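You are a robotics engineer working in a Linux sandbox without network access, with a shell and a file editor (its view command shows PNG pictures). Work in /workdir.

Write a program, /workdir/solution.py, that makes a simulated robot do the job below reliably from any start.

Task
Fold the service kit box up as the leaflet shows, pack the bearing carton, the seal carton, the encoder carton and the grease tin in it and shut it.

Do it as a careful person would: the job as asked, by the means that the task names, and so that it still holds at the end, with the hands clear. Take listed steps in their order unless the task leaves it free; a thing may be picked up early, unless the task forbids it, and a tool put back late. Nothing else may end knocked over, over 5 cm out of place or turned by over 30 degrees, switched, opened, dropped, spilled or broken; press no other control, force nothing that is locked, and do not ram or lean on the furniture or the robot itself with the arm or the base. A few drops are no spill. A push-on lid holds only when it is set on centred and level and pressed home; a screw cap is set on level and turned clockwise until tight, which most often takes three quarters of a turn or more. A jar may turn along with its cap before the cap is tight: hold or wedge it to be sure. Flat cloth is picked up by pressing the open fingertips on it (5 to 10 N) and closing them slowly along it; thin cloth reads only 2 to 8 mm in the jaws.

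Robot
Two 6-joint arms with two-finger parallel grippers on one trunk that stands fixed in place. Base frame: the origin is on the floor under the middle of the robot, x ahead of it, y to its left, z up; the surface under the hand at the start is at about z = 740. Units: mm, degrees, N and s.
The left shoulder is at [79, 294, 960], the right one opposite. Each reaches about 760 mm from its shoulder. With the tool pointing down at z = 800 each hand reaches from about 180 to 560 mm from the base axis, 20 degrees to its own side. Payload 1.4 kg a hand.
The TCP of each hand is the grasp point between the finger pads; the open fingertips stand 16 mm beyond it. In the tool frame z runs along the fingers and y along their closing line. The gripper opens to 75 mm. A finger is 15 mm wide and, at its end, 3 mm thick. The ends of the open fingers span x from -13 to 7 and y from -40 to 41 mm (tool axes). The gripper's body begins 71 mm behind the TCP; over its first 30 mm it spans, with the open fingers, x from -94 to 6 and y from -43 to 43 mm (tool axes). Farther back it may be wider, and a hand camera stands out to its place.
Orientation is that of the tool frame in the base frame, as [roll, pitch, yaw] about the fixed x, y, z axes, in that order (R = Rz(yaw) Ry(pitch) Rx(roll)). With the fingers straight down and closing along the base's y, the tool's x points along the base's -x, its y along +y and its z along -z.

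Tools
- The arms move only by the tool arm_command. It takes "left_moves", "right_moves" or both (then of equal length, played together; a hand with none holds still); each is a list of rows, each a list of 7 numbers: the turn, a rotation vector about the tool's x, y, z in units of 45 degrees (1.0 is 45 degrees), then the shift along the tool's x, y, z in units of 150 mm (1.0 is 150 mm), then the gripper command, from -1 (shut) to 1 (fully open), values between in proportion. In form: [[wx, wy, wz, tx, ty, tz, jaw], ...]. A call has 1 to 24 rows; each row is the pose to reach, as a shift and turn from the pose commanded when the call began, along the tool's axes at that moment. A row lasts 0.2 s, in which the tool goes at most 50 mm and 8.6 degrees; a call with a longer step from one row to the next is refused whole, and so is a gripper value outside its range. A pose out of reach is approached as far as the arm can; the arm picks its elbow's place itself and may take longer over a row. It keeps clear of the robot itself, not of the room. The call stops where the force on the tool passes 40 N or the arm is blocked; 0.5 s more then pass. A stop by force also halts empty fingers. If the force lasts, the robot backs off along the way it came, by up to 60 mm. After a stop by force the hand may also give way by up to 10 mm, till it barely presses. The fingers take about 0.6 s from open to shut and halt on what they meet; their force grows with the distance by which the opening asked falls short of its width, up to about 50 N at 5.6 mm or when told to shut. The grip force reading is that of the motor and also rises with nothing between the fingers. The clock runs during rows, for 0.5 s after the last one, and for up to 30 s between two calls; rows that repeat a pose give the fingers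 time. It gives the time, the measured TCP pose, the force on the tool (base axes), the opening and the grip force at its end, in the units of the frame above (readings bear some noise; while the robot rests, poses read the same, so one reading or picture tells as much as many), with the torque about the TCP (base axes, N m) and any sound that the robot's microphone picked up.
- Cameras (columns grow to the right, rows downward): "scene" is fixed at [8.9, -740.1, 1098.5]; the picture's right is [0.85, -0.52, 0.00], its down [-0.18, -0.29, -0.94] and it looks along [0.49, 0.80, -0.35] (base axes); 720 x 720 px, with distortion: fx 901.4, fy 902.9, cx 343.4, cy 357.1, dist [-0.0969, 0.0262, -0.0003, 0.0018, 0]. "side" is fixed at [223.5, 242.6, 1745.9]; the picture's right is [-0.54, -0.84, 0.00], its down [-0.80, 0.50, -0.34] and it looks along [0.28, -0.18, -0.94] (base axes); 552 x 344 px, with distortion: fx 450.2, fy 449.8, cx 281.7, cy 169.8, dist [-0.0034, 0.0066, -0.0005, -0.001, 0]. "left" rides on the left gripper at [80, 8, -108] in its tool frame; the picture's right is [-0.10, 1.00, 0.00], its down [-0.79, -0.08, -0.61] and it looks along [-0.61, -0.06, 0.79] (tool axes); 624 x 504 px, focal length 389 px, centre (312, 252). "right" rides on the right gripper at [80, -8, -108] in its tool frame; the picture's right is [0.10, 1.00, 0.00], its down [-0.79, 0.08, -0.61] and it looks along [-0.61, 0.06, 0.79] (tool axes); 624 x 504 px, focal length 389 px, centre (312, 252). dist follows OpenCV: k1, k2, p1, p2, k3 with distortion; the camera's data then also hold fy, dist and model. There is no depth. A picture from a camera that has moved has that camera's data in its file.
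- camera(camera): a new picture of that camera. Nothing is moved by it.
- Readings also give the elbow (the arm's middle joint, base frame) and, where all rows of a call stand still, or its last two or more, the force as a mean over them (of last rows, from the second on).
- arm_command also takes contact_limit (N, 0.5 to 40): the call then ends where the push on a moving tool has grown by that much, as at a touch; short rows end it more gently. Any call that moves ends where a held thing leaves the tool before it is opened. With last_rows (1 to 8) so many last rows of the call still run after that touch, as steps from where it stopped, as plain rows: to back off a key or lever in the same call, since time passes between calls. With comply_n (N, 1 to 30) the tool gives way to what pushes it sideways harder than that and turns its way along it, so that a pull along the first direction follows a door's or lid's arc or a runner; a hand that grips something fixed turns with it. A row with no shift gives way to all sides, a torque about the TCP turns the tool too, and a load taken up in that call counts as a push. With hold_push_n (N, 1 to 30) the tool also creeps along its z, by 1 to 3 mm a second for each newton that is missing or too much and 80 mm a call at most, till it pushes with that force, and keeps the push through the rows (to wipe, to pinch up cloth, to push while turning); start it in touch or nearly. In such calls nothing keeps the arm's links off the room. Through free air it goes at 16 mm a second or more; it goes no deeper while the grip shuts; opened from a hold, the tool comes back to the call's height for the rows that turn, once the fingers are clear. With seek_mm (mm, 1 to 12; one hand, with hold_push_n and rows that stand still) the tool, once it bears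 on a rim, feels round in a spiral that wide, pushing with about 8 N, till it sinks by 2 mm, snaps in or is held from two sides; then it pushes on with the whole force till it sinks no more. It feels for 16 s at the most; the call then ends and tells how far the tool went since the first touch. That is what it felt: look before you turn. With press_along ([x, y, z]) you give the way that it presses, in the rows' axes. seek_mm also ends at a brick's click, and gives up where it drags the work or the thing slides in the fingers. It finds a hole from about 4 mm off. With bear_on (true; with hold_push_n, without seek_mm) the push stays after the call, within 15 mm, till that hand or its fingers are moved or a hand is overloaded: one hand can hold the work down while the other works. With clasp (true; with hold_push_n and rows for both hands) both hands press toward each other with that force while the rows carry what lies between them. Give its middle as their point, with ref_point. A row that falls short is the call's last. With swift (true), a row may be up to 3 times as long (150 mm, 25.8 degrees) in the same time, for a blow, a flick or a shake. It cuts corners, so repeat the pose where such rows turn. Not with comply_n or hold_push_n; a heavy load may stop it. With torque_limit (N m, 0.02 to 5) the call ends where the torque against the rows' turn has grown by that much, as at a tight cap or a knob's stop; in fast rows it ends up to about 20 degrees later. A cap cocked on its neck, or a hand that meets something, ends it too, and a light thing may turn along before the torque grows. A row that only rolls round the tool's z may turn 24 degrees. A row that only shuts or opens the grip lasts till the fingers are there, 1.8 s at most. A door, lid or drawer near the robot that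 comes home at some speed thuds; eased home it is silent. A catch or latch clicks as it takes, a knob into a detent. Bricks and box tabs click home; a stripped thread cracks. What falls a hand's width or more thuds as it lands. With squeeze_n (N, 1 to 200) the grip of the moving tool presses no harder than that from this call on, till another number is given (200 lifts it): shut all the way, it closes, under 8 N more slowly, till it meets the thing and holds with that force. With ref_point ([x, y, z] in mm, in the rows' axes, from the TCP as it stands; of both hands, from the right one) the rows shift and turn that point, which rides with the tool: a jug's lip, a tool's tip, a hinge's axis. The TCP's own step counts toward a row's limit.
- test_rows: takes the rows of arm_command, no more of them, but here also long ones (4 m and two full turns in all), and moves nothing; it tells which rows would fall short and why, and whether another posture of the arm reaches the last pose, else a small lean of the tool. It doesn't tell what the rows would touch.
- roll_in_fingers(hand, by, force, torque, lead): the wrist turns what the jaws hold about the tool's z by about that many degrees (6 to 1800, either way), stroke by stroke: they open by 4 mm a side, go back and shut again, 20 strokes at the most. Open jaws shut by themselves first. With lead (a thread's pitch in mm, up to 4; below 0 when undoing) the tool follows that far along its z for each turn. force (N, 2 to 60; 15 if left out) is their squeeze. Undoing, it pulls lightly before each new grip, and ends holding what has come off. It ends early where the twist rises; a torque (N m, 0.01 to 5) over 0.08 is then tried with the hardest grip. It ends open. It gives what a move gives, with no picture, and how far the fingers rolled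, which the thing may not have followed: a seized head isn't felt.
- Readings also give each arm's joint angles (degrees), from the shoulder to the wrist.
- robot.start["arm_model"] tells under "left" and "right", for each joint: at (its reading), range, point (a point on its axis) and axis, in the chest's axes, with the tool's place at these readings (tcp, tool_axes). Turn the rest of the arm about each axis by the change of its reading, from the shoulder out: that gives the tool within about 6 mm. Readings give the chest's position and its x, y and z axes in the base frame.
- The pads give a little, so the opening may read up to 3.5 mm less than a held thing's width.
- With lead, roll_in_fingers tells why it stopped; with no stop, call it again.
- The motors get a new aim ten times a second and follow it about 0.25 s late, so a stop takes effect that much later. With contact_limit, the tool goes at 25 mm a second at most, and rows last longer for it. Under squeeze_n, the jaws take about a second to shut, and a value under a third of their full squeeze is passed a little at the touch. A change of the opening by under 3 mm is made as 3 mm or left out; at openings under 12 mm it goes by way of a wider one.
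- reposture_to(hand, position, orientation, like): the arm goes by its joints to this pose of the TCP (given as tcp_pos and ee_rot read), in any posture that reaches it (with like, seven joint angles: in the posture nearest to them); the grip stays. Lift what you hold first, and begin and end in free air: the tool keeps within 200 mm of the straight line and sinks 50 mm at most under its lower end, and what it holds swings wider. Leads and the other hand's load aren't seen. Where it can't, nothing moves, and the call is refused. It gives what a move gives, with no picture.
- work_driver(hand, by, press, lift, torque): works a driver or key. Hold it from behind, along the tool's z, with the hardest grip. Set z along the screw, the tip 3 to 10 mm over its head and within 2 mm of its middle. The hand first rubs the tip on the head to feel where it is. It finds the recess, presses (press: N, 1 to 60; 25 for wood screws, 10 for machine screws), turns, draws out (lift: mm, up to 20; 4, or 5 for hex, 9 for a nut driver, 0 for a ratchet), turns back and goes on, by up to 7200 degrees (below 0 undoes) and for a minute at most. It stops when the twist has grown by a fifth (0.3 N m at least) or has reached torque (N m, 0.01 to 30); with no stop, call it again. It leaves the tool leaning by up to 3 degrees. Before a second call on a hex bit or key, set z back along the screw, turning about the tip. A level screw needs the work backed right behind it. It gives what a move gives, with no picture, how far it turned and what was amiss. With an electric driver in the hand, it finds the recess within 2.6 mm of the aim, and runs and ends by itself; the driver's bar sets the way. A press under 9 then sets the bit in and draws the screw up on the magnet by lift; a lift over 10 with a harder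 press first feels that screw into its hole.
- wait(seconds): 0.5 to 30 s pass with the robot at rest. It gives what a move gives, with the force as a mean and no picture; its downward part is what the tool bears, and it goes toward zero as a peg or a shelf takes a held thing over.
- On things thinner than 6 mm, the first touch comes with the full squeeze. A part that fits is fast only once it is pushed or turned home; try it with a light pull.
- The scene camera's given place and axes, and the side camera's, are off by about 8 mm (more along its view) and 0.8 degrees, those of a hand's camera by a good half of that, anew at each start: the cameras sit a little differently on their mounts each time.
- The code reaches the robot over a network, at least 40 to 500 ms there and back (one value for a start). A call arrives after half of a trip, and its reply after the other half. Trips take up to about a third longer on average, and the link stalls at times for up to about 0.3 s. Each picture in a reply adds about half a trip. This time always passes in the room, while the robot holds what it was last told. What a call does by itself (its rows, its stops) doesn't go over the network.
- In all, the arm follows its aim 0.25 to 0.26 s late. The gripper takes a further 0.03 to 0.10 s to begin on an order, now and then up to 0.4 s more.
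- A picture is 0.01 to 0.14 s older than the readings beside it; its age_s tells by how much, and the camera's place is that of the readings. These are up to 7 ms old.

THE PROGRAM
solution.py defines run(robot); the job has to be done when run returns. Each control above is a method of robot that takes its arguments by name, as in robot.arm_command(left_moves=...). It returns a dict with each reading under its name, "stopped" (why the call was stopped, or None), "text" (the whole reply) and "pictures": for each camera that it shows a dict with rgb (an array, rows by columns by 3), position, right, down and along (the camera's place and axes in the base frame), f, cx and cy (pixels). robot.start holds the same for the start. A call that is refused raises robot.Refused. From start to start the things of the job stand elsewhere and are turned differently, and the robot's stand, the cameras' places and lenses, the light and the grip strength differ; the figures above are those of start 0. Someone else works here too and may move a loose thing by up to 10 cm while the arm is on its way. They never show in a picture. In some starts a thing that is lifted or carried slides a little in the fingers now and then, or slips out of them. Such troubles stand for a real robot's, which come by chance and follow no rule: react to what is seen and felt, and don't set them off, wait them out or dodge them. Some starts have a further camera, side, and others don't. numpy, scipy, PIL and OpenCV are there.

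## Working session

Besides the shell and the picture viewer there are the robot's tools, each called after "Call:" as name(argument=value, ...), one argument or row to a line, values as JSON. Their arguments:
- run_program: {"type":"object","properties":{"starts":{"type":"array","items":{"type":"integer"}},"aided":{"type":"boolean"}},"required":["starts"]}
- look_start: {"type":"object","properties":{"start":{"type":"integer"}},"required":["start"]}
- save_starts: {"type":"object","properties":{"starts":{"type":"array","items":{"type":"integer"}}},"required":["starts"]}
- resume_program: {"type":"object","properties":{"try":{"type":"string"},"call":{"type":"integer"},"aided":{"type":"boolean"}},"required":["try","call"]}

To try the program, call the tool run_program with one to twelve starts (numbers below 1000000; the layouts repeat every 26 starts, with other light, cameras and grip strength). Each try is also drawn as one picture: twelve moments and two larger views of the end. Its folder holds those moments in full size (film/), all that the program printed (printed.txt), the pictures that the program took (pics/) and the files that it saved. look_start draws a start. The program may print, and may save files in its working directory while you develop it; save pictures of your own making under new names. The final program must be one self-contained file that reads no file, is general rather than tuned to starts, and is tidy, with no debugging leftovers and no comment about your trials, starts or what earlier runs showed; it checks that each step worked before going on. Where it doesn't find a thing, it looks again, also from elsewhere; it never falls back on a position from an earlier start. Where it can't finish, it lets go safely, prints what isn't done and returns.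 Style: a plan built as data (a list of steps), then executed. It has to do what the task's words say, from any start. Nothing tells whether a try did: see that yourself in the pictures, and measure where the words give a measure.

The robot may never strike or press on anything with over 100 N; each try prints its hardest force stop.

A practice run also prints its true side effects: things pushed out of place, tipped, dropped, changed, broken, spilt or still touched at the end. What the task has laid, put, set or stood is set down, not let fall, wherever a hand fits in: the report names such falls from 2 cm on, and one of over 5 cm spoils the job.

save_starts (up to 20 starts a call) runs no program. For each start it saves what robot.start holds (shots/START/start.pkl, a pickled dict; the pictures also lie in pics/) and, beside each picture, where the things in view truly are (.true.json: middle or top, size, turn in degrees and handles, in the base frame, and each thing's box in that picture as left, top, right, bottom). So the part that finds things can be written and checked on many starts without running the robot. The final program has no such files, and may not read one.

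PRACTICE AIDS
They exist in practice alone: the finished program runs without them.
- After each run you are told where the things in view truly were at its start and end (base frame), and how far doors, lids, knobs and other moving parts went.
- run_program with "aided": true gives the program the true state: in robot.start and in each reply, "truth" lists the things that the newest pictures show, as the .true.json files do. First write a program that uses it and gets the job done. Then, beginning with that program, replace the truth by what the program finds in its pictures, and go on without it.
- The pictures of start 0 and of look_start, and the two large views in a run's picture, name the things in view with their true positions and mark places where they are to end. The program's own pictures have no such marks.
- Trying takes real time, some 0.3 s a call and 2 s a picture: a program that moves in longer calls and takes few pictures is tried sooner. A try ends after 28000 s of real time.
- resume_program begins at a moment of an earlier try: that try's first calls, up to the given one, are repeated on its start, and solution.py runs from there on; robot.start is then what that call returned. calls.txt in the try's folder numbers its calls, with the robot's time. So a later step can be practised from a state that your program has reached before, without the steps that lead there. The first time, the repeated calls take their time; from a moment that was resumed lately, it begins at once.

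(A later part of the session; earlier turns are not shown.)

View /workdir/start0/pics/000_scene.png

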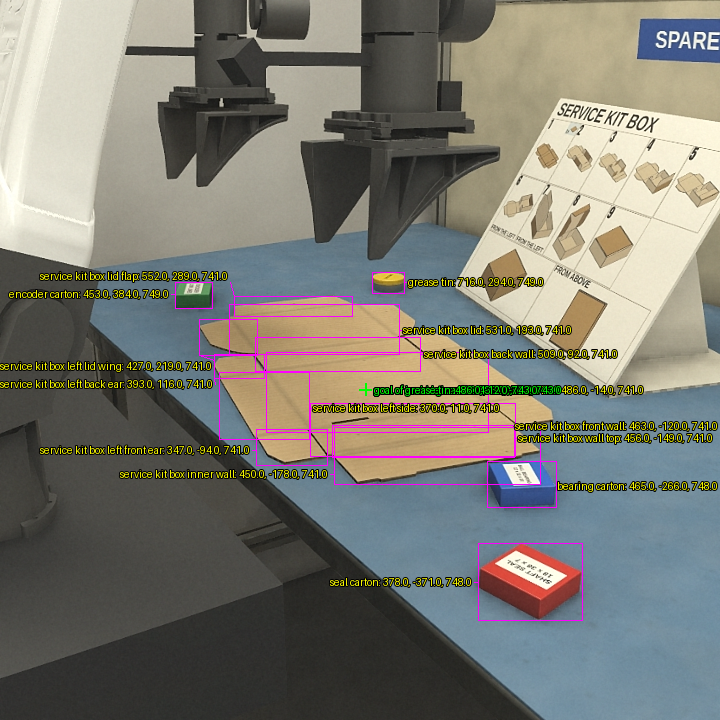

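```bash
cd /workdir; cat dev/util.py; cat dev/p4_see.py dev/p5_belief.py
```

```text
import json,pickle,numpy as np,cv2
def load(i): return pickle.load(open(f'/workdir/shots/{i}/start.pkl','rb'))
def truth(i):
    T={}
    for c in ['scene','left','right','side']:
        try:
            for t in json.load(open(f'/workdir/shots/{i}/pics/000_{c}.true.json'))['things']: T[t['name']]=t
        except FileNotFoundError: pass
    return T
def box_truth(i):
    T=truth(i); b=T['service kit box']; c=np.array(b['centre'],float); y=np.radians(b['yaw'])
    if 'service kit box lid flap' in T and 'service kit box inner wall' in T:
        d=np.array(T['service kit box lid flap']['centre'])-np.array(T['service kit box inner wall']['centre']); y=np.arctan2(d[1],d[0])-np.pi/2
    return c,y
def proj(p,P):
    P=np.asarray(P,float); d=P-np.array(p['position'])
    z=d@np.array(p['along']); x=d@np.array(p['right'])/z; y=d@np.array(p['down'])/z
    if 'dist' in p:
        k1,k2,p1,p2,k3=p['dist']; r2=x*x+y*y; s=1+k1*r2+k2*r2**2+k3*r2**3
        x,y=x*s+2*p1*x*y+p2*(r2+2*x*x), y*s+p1*(r2+2*y*y)+2*p2*x*y
    return np.stack([p['f']*x+p['cx'],p.get('fy',p['f'])*y+p['cy']],-1)
def loadpic(path):
    p=json.load(open(path.replace('.png','.json'))); p['rgb']=cv2.imread(path)[:,:,::-1].copy()
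    for k in ('position','right','down','along'): p[k]=np.array(p[k])
    return p
def save(name,rgb): cv2.imwrite('/workdir/tmp/'+name+'.png',np.ascontiguousarray(rgb[:,:,::-1]) if rgb.ndim==3 else rgb)


# ------------------------------------------------------------------ vision

@dataclass
class Camera:
    position: np.ndarray
    axes: np.ndarray  # columns: right, down, along
    focal: np.ndarray
    centre: np.ndarray
    distortion: np.ndarray

    @classmethod
    def of(cls, picture):
        u, _, v = np.linalg.svd(np.column_stack([picture[k] for k in ("right", "down", "along")]))
        return cls(np.array(picture["position"], float), u @ v, vec(picture["f"], picture.get("fy", picture["f"])),
                   vec(picture["cx"], picture["cy"]), np.array(picture.get("dist", np.zeros(5)), float))

    def moved(self, change):
        """Shifted and turned along its own axes."""
        return replace(self, position=self.position + self.axes @ change[:3], axes=self.axes @ turned_by(change[3:]))

    def depth(self, points):
        return (points - self.position) @ self.axes[:, 2]

    def project(self, points):
        p = (points - self.position) @ self.axes
        return p[..., :2] / np.maximum(p[..., 2:], 10.0) * self.focal + self.centre

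    def on_level(self, pixels, z):
        rays = np.concatenate([(pixels - self.centre) / self.focal, np.ones_like(pixels[..., :1])], -1) @ self.axes.T
        return self.position + rays * ((z - self.position[2]) / np.minimum(rays[..., 2:], -1e-3))


CARD_TINT, TABLE_TINT, GREY_TINT = vec(0.43, 0.12), vec(-0.35, 0.04), vec(0.04, 0.02)


def tints(rgb):
    """Red against blue, and green against both: neither depends on the brightness."""
    r, g, b = np.log(rgb + 8).transpose(2, 0, 1)
    return np.dstack([r - b, 2 * g - r - b])


def colour_cast(tint):
    """The camera's cast, and the share of the picture that bears it out."""
    tint = tint[::3, ::3].reshape(-1, 2)
    casts = np.arange(-0.33, 0.33, 0.01)[:, None]
    card, table, grey = (np.abs(tint[:, 0] - t[0] - casts) < 0.04 for t in (CARD_TINT, TABLE_TINT, GREY_TINT))
    k = (card.mean(1) ** 0.25 + table.mean(1) ** 0.25 + 0.5 * grey.mean(1) ** 0.25).argmax()
    offsets = np.vstack([tint[card[k]] - CARD_TINT, tint[table[k]] - TABLE_TINT, np.zeros(2)])
    return np.median(offsets, 0), min(card[k].mean(), table[k].mean())


class View:
    """A picture freed of distortion. Its warmth is 1 on card, -1 on the table and 0 on grey."""

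    def __init__(self, name, picture, casts):
        self.name, self.camera = name, Camera.of(picture)
        rgb, c = np.ascontiguousarray(picture["rgb"]), self.camera
        if c.distortion.any():
            rgb = cv2.undistort(rgb, np.array([[c.focal[0], 0, c.centre[0]], [0, c.focal[1], c.centre[1]], [0, 0, 1]]), c.distortion)
        self.rgb = cv2.GaussianBlur(rgb.astype(np.float32), (0, 0), 0.7)
        tint = tints(self.rgb)
        casts[name] = max(casts.get(name, (0, -1)), colour_cast(tint), key=lambda cast: cast[1])
        self.tint = (tint - casts[name][0]).astype(np.float32)
        self.light = np.log(self.rgb.mean(2) + 8)
        self.warmth = (self.tint[..., 0] - GREY_TINT[0]) / (CARD_TINT[0] - GREY_TINT[0])
        self.warmth = self.warmth.astype(np.float32)
        self.size = vec(rgb.shape[1], rgb.shape[0])

    def sample(self, image, pixels):
        flat = pixels.reshape(1, -1, 2).astype(np.float32)
        out = np.concatenate([cv2.remap(image, flat[:, k:k + 30000], None, cv2.INTER_LINEAR)[0]
                              for k in range(0, flat.shape[1], 30000)])
        return out.reshape(pixels.shape[:-1] + image.shape[2:])

    def shows(self, pixels, margin=3):
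        return ((pixels > margin) & (pixels < self.size - 1 - margin)).all(-1)


def edge_samples(spacing=5.0):
    """Points along the panels' edges: panel index, place, direction."""
    rows = []
    for k, p in enumerate(PANELS.values()):
        for a, b in zip(p.outline, np.roll(p.outline, -1, 0)):
            count = int(np.linalg.norm(b - a) / spacing)
            rows += [(k, a + (b - a) * (i + 0.5) / count, unit(b - a)) for i in range(count)]
    return [np.array(column) for column in zip(*rows)]


EDGE_PANEL, EDGE_PLACE, EDGE_ALONG = edge_samples()


def placed(box, panels, places):
    frames = box.frames()
    r, t = (np.array([frames[n][k] for n in PANELS]) for k in (0, 1))
    return apply(r[panels], places) + t[panels]


def silhouette(box, camera, size, scale=1.0):
    mask = np.zeros((int(size[1] * scale), int(size[0] * scale)), np.uint8)
    for slab in box.slabs().values():
        if camera.depth(slab).max() > 20:
            for face in camera.project(slab):
                corners = np.clip(((face + 0.5) * scale - 0.5) * 8, -1e5, 1e5)
                cv2.fillPoly(mask, [corners.round().astype(np.int32)], 1, shift=3)
    return mask


def match_outline(view, camera, box, reach):
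    """Pair points of the model's outline with the nearest step from card to table colour."""
    out = np.cross(EDGE_ALONG, EZ)
    faces = [EDGE_PLACE + k * CARD / 2 * EZ for k in (1, -1)]
    upper, lower, ahead, beyond = (placed(box, EDGE_PANEL, p) for p in (*faces, faces[0] + EDGE_ALONG, faces[0] + out))
    pixel = camera.project(upper)
    along = camera.project(ahead) - pixel
    normal = along[:, ::-1] * (1, -1) / np.maximum(np.linalg.norm(along, axis=1, keepdims=True), 1e-6)
    normal *= np.sign(((camera.project(beyond) - pixel) * normal).sum(1))[:, None]
    low = ((camera.project(lower) - pixel) * normal).sum(1) > 0
    places = np.where(low[:, None], faces[1], faces[0])
    pixel = np.where(low[:, None], camera.project(lower), pixel)
    mask = silhouette(box, camera, view.size).astype(np.float32)
    keep = view.shows(pixel) & (camera.depth(upper) > 40)
    for distance in (2.5, 5):
        keep &= view.sample(mask, pixel + distance * normal) < 0.3
    steps = np.arange(-reach - 3, reach + 3.1, 0.5)
    lines = pixel[:, None] + steps[:, None] * normal[:, None]
    warmth = view.sample(view.warmth, lines)
    inside, outside = warmth[:, :-12], warmth[:, 12:]
    drop = (warmth[:, 4:-8] - warmth[:, 8:-4]) * (inside > 0.4) * (outside < -0.5) * view.shows(lines[:, 6:-6])
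    best = (drop * (1 - 0.5 * np.abs(steps[6:-6]) / reach)).argmax(1)
    rows = np.arange(len(best))
    keep &= drop[rows, best] > 0.45
    near = np.clip(best[:, None] + np.arange(-3, 4), 0, drop.shape[1] - 1)
    weight = np.maximum(drop[rows[:, None], near], 1e-6) ** 2
    found = pixel + normal * ((steps[6:-6][near] * weight).sum(1) / weight.sum(1))[:, None]
    return EDGE_PANEL[keep], places[keep], found[keep], normal[keep]


def fingertips(view, expected):
    """The tips of the open fingers, where they stand out against card or table."""
    found = []
    for x, y in expected.astype(int):
        window = np.s_[y - 36:y + 70, x - 40:x + 40]
        finger = (np.abs(view.warmth[window]) < 0.55).astype(np.uint8)
        finger = cv2.morphologyEx(finger, cv2.MORPH_OPEN, np.ones((5, 5)))
        labels = cv2.connectedComponents(finger)[1]
        finger = labels == np.bincount(labels[-1], weights=finger[-1]).argmax()
        widths = finger.sum(1)
        top = (widths > 0).argmax()
        if 3 < top < 68 and 10 <= widths[top + 8] <= 21 and 22 <= widths[top + 24] <= 38:
            found.append(vec(x - 40 + np.nonzero(finger[top:top + 4])[1].mean(), y - 36 + top))
    return np.array(found) if len(found) == 2 else None


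# ------------------------------------------------------------------ belief
# One Kalman filter holds the errors of the arms and cameras, the box's place and its folds.

BLOCK = {"left": np.s_[0:18], "right": np.s_[18:36], "scene": np.s_[36:42], "side": np.s_[42:48],
         "blur": np.s_[48:54], "place": np.s_[54:57], "folds": np.s_[57:57 + len(PANELS)]}
FOLD = {name: 57 + k for k, name in enumerate(PANELS)}
ARM_DOUBT = vec(1, 1.5, 1.5, 2.5, 2.5, 2, 6, 6, 5, 0.7, 0.9, 0.4, 3.5, 3.5, 4.5, 0.4, 0.4, 0.4)
CAMERA_DOUBT = vec(6, 6, 9, 0.6, 0.6, 0.6)
PICTURE_DOUBT = vec(0.3, 0.3, 0.3, 0.1, 0.1, 0.1)
FINGER_APEX = np.array([[4.1, -39.5, TIP], [4.1, 39.5, TIP]])


def carried_by():
    """For each pair of panels, whether the first turns with the second's crease."""
    names = list(PANELS)
    table = np.zeros((len(names), len(names)))
    for k, name in enumerate(names):
        while name != "floor":
            table[k, names.index(name)] = 1
            name = PANELS[name].parent
    return table


CARRIED_BY = carried_by()


class Belief:
    def __init__(self, body):
        self.body, self.casts, self.mounts, self.seen_at = body, {}, {}, {}
        self.x = np.zeros(BLOCK["folds"].stop)
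        self.cov = np.diag(np.r_[ARM_DOUBT, ARM_DOUBT, CAMERA_DOUBT, CAMERA_DOUBT, PICTURE_DOUBT,
                                 30, 30, 10, np.full(len(PANELS), 0.2)] ** 2)
        for h, arm in body.arms.items():
            c = Camera.of(body.robot.start["pictures"][h])
            self.mounts[h] = arm.read_axes.T @ (c.position - arm.read_tcp), arm.read_axes.T @ c.axes
            self.seen_at[h] = arm.q

    @property
    def box(self):
        return self.box_of(self.x)

    @staticmethod
    def box_of(x):
        return Box(x[54:56].copy(), x[56], dict(zip(PANELS, x[BLOCK["folds"]])))

    def assume(self, index, value, doubt):
        self.x[index] = value
        self.cov[index, :] = self.cov[:, index] = 0
        index = np.arange(len(self.x))[index]
        self.cov[index, index] = np.square(doubt)

    def loosen(self, index, doubt):
        index = np.arange(len(self.x))[index]
        self.cov[index, index] += np.square(doubt)

    def view(self, name, picture=None):
        view = View(name, picture or self.body.picture(name), self.casts)
        if name in HANDS:
            place, axes = self.mounts[name]
            tool = view.camera.axes @ axes.T
            view.q = inverse(name, view.camera.position - tool @ place, tool)
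            view.width = self.body.arms[name].width
        return view

    def camera(self, view, x=None):
        x = self.x if x is None else x
        error, camera = x[BLOCK[view.name]], view.camera
        if view.name in HANDS:
            (tcp, tool), (place, axes) = true_pose(view.name, view.q, error), self.mounts[view.name]
            camera = replace(camera, position=tcp + tool @ place, axes=tool @ axes)
        return camera.moved(error[-6:])

    def drift(self, view):
        """What the error model leaves out grows with the way that the joints have gone."""
        if view.name in HANDS:
            way = np.sqrt(np.abs(view.q - self.seen_at[view.name]) / 30)
            self.loosen(BLOCK[view.name], np.r_[way * (0.05, 0.08, 0.08, 0.15, 0.15, 0.1), np.zeros(12)])
            self.seen_at[view.name] = view.q

    def learn_mount(self, view):
        """Place a hand's camera by where it sees the open fingertips."""
        place, axes = self.mounts[view.name]
        camera = replace(view.camera, position=place, axes=axes)
        found = fingertips(view, camera.project(FINGER_APEX)) if view.width > OPEN - 1 else None
        if found is None:
            return False
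        mount = np.arange(len(self.x))[BLOCK[view.name]][-6:]
        tips = lambda change: camera.moved(change).project(FINGER_APEX).ravel()
        slope = np.zeros((4, len(self.x)))
        slope[:, mount] = np.transpose([tips(self.x[mount] + e) - tips(self.x[mount]) for e in np.eye(6)])
        gain = self.cov @ slope.T @ np.linalg.inv(slope @ self.cov @ slope.T + 1.5 ** 2 * np.eye(4))
        self.x = self.x + gain @ (found.ravel() - tips(self.x[mount]))
        self.cov = self.cov - gain @ slope @ self.cov
        return True

    def slopes(self, view, x, panels, places, normals):
        """Pixels of points on the box, and how they move along their normals with the state."""
        box, steady = self.box_of(x), self.camera(view, x)
        camera, points = steady.moved(x[BLOCK["blur"]]), placed(box, panels, places)
        pixels = camera.project(points)
        local = np.column_stack([normals * camera.focal, -(normals * (pixels - camera.centre)).sum(1)])
        pull = local @ camera.axes.T / np.maximum(camera.depth(points), 10)[:, None]
        about = lambda centre: np.radians(np.cross(points - centre, pull))
        by_camera = -np.hstack([pull, about(camera.position)])
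        slope = np.zeros((len(points), len(x)))
        for k in range(len(x))[BLOCK[view.name]]:
            other = self.camera(view, x + 0.01 * (np.arange(len(x)) == k))
            slope[:, k] = by_camera @ np.r_[other.position - steady.position, turn_of(other.axes @ steady.axes.T)] / 0.01
        slope[:, BLOCK["blur"]] = np.hstack([by_camera[:, :3] @ camera.axes, by_camera[:, 3:] @ camera.axes])
        slope[:, BLOCK["place"]] = np.column_stack([pull[:, :2], about(box.at(0, 0))[:, 2]])
        for k, (name, (r, t)) in enumerate(list(box.frames().items())[1:]):
            slope[:, FOLD[name]] = about(r @ PANELS[name].pivot + t) @ r @ PANELS[name].axis * CARRIED_BY[panels, k]
        return pixels, slope

    def fit(self, view, reaches=(24, 16, 10, 6, 4, 3)):
        """Draw the model onto the picture's edges. Returns the share of them that agree."""
        self.drift(view)
        self.assume(BLOCK["blur"], 0, PICTURE_DOUBT)
        prior, x = np.linalg.inv(self.cov), self.x.copy()
        for reach in reaches:
            camera = self.camera(view, x).moved(x[BLOCK["blur"]])
            panels, places, found, normals = match_outline(view, camera, self.box_of(x), reach)
            if len(found) < 12:
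                return 0.0
            for _ in range(2):
                pixels, slope = self.slopes(view, x, panels, places, normals)
                miss, scale = ((pixels - found) * normals).sum(1), max(0.7, reach / 4)
                weight = 1 / (scale ** 2 + miss ** 2) / 4
                information = prior + slope.T @ (slope * weight[:, None])
                x = x - np.linalg.solve(information, slope.T @ (weight * miss) + prior @ (x - self.x))
        self.x, self.cov = x, np.linalg.inv(information)
        for h, arm in self.body.arms.items():
            arm.error = x[BLOCK[h]][:12].copy()
        return float((np.abs(miss) < 1.5).mean())
```

```bash
cd /workdir; ls -d runs/* | head -30 | tr '\n' ' '; echo; for d in runs/02[12]_*; do echo $d; stat -c '%y %n' $d/* | head -3; done; cat runs/065_start17/trace.txt | sed -E "s/ (lfe|rfe|fw|wt|iw|lbe|rbe|ls|rs)=[-0-9]+//g; s/\.0//g" | cut -c1-150 | awk 'NR>12' | head -70
```

```text
runs/003_start0 runs/004_start0 runs/005_start25 runs/006_start17 runs/007_start17 runs/008_start17 runs/009_start17 runs/010_start17 runs/011_start17 runs/012_start25 runs/013_start17 runs/014_start17 runs/015_start17 runs/016_start17 runs/017_start17 runs/018_start17 runs/019_start17 runs/020_start17 runs/021_start17 runs/022_start17 runs/022_start43 runs/023_start17 runs/024_start17 runs/025_start17 runs/026_start17 runs/027_start17 runs/028_start17 runs/029_start17 runs/030_start17 runs/031_start17 
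runs/021_start17
1970-01-01 00:00:00.000000000 +0000 runs/021_start17/calls.txt
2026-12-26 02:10:07.454933615 +0000 runs/021_start17/ck_150.pkl
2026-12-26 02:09:11.162629149 +0000 runs/021_start17/ck_79.pkl
runs/022_start17
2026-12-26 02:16:04.334057310 +0000 runs/022_start17/cal.pkl
1970-01-01 00:00:00.000000000 +0000 runs/022_start17/calls.txt
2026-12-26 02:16:09.046057310 +0000 runs/022_start17/film
runs/022_start43
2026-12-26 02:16:02.262057310 +0000 runs/022_start43/cal.pkl
1970-01-01 00:00:00.000000000 +0000 runs/022_start43/calls.txt
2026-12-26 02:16:06.838057310 +0000 runs/022_start43/film
434    stand out (28,-3) in (-47,-2) ph-1 w75 S0 [2, -1, 9] 23mm 2° | [1, 0, 0] llw=90 lf=67 rlw=85 [394, -106, 742] 2
436 look llw=90 lf=67 rlw=153 box [394, -106, 742] 2 0 t=736/21
436    to 155 w21.8 out (-32,8) in (-49,-5) ph36 w21 S0 [1, 3, 18] 86mm 18° | [1, 0, 0] llw=90 lf=67 rlw=153 [394, -106, 742] 2
438 look llw=90 lf=67 rlw=87 box [394, -107, 742] 2 0 t=740/23
442    stand out (28,-3) in (-47,-3) ph-1 w75 S0 [-2, 0, 10] 23mm 2° | [1, 0, 1] llw=90 lf=67 rlw=87 [394, -107, 742] 2
444 look llw=90 lf=67 rlw=156 box [394, -107, 742] 2 0 t=749/27
444    to 159 w19.6 out (-32,6) in (-49,-5) ph35 w20 S0 [2, 2, 19] 87mm 18° | [1, 1, 0] llw=90 lf=67 rlw=156 [394, -107, 742] 2
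446 look llw=90 lf=67 rlw=89 box [393, -108, 742] 2 0 t=752/28
446 CHECKPOINT 446
446 hold right ('front', (40, 1, 15)) 0.1
448 look llw=90 lf=67 rlw=89 box [393, -108, 742] 2 0 t=757/31
454 lift lid left ((25, -1, 30), 48) 1.6
456 look llw=90 lf=67 rlw=89 box [394, -113, 741] 2 0 t=772/41
466 look llw=90 bw=43 l=13 lf=64 rlw=89 box [394, -113, 742] 2 0 t=786/51
468 look llw=90 bw=15 lf=68 rlw=89 box [394, -113, 741] 2 0 t=790/54
468 push left (0, -1, 10) 0.4
475 look llw=90 bw=27 l=3 lf=68 rlw=89 box [394, -113, 741] 2 0 t=802/63
475   slope 30 [0. 1. 3.] [0. 1. 2.] [ 4.  2. -4.]
477 look llw=90 bw=42 l=8 lf=68 rlw=89 box [394, -113, 742] 2 0 t=804/65
477   slope 50 [ 1. -1.  2.] [ 1. -0.  2.] [ 1. -0. -2.]
479 look llw=90 bw=60 l=10 lf=68 rlw=89 box [394, -113, 742] 2 0 t=806/66
479   slope 70 [ 2. -0.  0.] [ 3. -0.  3.] [-1.  0. -2.]
481 look llw=90 bw=78 l=10 lf=68 rlw=89 box [394, -113, 742] 2 0 t=807/68
481   slope 88 [ 0.  1. -7.] [ 3. -0. -1.] [-5.  3. -0.]
483 look llw=90 bw=91 l=13 lf=68 rlw=89 box [394, -113, 741] 2 0 t=809/69
483   slope 104 [-0. -0. -2.] [ 3. -0. -2.] [-6.  5. -1.]
489 look llw=90 bw=35 lf=68 rlw=89 box [394, -113, 741] 2 0 t=821/75
489 pack encoder carton left (180, 15, np.float64(46)) (90, 15) 0.2 1.8
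491 look llw=90 bw=35 lf=68 rlw=89 box [394, -113, 741] 2 0 t=824/77
496   gripped 45.4 46 [553. 368. 749.] [-0.7 -0.2  1.2]
500 look llw=90 bw=34 lf=68 rlw=89 box [394, -113, 741] 2 0 t=840/84
504   set 45.4 [-3. -1.  3.] [ 0.9 -0.9  7.6]
507 look llw=90 bw=34 lf=68 rlw=89 box [394, -113, 741] 2 0 t=847/87
507   at [-41.  29.   9.]
507 pack grease tin left (210, 15, np.float64(46)) (90, 15) 0.4 1.8
510 look llw=90 bw=34 lf=68 rlw=89 box [394, -113, 741] 2 0 t=854/91
515   gripped 44.5 46 [266. 311. 743.] [ 0.6 -0.2 -0.2]
519 look llw=90 bw=34 lf=68 rlw=89 box [394, -113, 741] 2 0 t=870/97
523   set 44.5 [-3. -2. -0.] [-1.4  0.3  6.6]
526 look llw=90 bw=34 lf=68 rlw=89 box [394, -113, 741] 2 0 t=877/101
526   at [37. 33.  9.]
526 pack seal carton right (180, 0, np.float64(46)) (270, 0) 0.1 1.5
529 look llw=90 bw=35 lf=68 rlw=89 box [394, -113, 741] 2 0 t=885/104
534   gripped 44.8 46 [ 437. -440.  743.] [-0.3  0.4 -0.2]
538 look llw=90 bw=34 lf=68 rlw=89 box [394, -113, 741] 2 0 t=900/110
542   set 44.8 [-3.  0. -1.] [-0.6 -0.9  5.7]
545 look llw=90 bw=34 lf=68 rlw=89 box [394, -113, 741] 2 0 t=908/114
545   at [ 38. -31.   8.]
545 pack bearing carton right (0, 0, np.float64(44)) (270, 0) 0.1 1.6
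547 look llw=90 bw=35 lf=68 rlw=89 box [394, -113, 741] 2 0 t=914/116
552   gripped 43.5 44 [ 302. -438.  741.] [ 0.4 -0.3  0. ]
555 look llw=90 bw=34 lf=68 rlw=89 box [394, -113, 741] 2 0 t=927/122
559   set 43.5 [-4.  0. -2.] [-3.9 -1.9  5.3]
562 look llw=90 bw=34 lf=68 rlw=89 box [394, -113, 741] 2 0 t=935/126
562   at [-40. -34.   8.]
565 look llw=90 bw=35 lf=68 rlw=89 box [394, -113, 741] 2 0 t=939/128
565 CHECKPOINT 565
565 TROUBLE the two hands do not both get there
566 look llw=90 bw=35 lf=68 rlw=89 box [394, -113, 741] 2 0 t=939/130
```

```bash
cd /workdir; cat runs/074_start17/trace.txt | sed -E "s/ (lfe|rfe|fw|wt|iw|lbe|rbe|ls|rs)=[-0-9]+//g; s/\.0//g" | cut -c1-130; ls runs/074_start17/pics | head -30 | tr '\n' ' '
```

```text
565 shut left (0, -1, 10) 0.3 0.6
567 look llw=90 bw=34 lf=68 rlw=89 box [394, -113, 741] 2 0 t=944/2
573 look llw=90 bw=33 lf=68 rlw=89 box [393, -111, 741] 1 0 t=954/7
576 look llw=90 bw=49 lf=68 rlw=89 box [393, -111, 741] 1 0 t=957/9
576   slope 50 [ 3.  3. -0.] [ 2.  2. -0.] [-1.  0. -3.]
578 look llw=90 bw=66 l=3 lf=68 rlw=89 box [393, -111, 741] 1 0 t=958/11
578   slope 70 [2. 1. 1.] [3. 3. 0.] [-3.  2.  1.]
580 look llw=90 bw=82 l=4 lf=67 rlw=89 box [393, -111, 741] 1 0 t=960/12
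580   slope 88 [-1.  1. -5.] [ 2.  3. -3.] [-4.  2.  1.]
582 look llw=90 bw=90 l=11 lf=67 rlw=89 box [393, -111, 741] 1 0 t=961/13
582   slope 104 [-0. -2. -1.] [ 2.  2. -3.] [-4.  4.  0.]
584 look llw=90 bw=90 l=27 lf=67 rlw=89 box [393, -111, 741] 1 0 t=962/14
584   slope 120 [-2. -2.  0.] [ 1.  1. -3.] [-4.  5.  2.]
586 look llw=90 bw=90 l=42 lf=67 rlw=89 box [393, -111, 741] 1 0 t=963/15
586   slope 135 [-2. -2.  0.] [ 0. -0. -3.] [-4.  5.  3.]
586 CHECKPOINT 586
589 look llw=90 bw=90 l=52 lf=67 rlw=89 box [393, -113, 741] 1 0 t=966/17
589   slope 144 [-1. -0. -0.] [-1. -0. -3.] [-2.  4.  2.]
591 look llw=90 bw=90 l=60 lf=67 rlw=89 box [393, -113, 741] 1 0 t=967/18
591   slope 150 [-1.  1.  0.] [-2. -0. -3.] [-0.  2.  2.]
593 look llw=90 bw=90 l=66 lf=67 rlw=89 box [393, -113, 741] 1 0 t=968/19
593   slope 155 [-2.  1.  1.] [-3.  0. -3.] [-1.  2.  3.]
596 CHECKPOINT 596
598 look llw=90 bw=90 l=67 lf=75 rlw=89 box [393, -113, 741] 1 0 t=972/21
598     arc [ -0. -80.  90.] [-0, -78, 89] [1, 26, 76] [-1.  0.  1.] [1. 0. 2.]
600 look llw=90 bw=90 l=67 lf=89 rlw=89 box [393, -113, 741] 1 0 t=973/22
600     arc [ -0. -73.  85.] [-0, -73, 86] [1, 26, 76] [ 1. -3. -0.] [1. 1. 2.]
602 look llw=90 bw=86 l=76 lf=92 rlw=89 box [392, -112, 741] 1 0 t=974/23
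602     arc [ -0. -66.  79.] [4, -66, 85] [-3, 26, 72] [ 0. -5.  3.] [1. 3. 3.]
604 look llw=90 bw=86 l=76 lf=100 rlw=89 box [392, -111, 741] 1 0 t=975/25
604     arc [ -0. -68.  69.] [-1, -66, 70] [-3, 26, 72] [-0. -4.  1.] [-2.  4.  0.]
606 look llw=89 bw=86 l=78 lf=102 rlw=89 box [392, -111, 741] 1 0 t=976/26
606     arc [ -0. -70.  60.] [-1, -67, 60] [-3, 25, 69] [-1. -2.  3.] [-1.  4.  2.]
608 look llw=89 bw=87 l=80 lf=102 rlw=89 box [392, -111, 741] 1 0 t=978/27
608     arc [  0. -72.  60.] [-1, -68, 59] [-3, 25, 66] [-1. -0. -1.] [-3.  5.  6.]
610 look llw=89 bw=87 l=88 lf=91 rlw=88 box [392, -112, 741] 1 0 t=978/28
610     arc [  0. -73.  60.] [1, -74, 60] [-2, 23, 57] [-2.  1.  1.] [-0.  2.  4.]
612 look llw=89 bw=87 l=90 lf=90 rlw=88 box [392, -112, 741] 1 0 t=980/29
612     free [0, -114, 71] [-2, 23, 55] [-3.  2. -1.] [-0.  2.  4.]
614 look llw=89 bw=89 l=94 lf=86 rlw=88 box [392, -112, 741] 1 0 t=982/31
614     home [1, -114, 71] [-2, 22, 48] [-2.  2. -0.] [-2.  1.  6.]
616 look llw=89 bw=88 l=94 lf=86 rlw=88 box [392, -112, 741] 1 0 t=984/32
616     off [1, -114, 71] [2, 51, 119] [-2.  1.  0.] [ 4. -3. -0.]
619 look llw=89 bw=88 l=94 lf=86 rlw=88 box [392, -112, 741] 1 0 t=991/35
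619 [87.7, 94, 85.8]
637_side.json 637_side.png 639_right.json 639_right.png 645_right.json 645_right.png 648_side.json 648_side.png 650_side.json 650_side.png 652_side.json 652_side.png 654_side.json 654_side.png 656_side.json 656_side.png 658_side.json 658_side.png 661_side.json 661_side.png 663_right.json 663_right.png 665_right.json 665_right.png 670_side.json 670_side.png 672_side.json 672_side.png 674_side.json 674_side.png 
```

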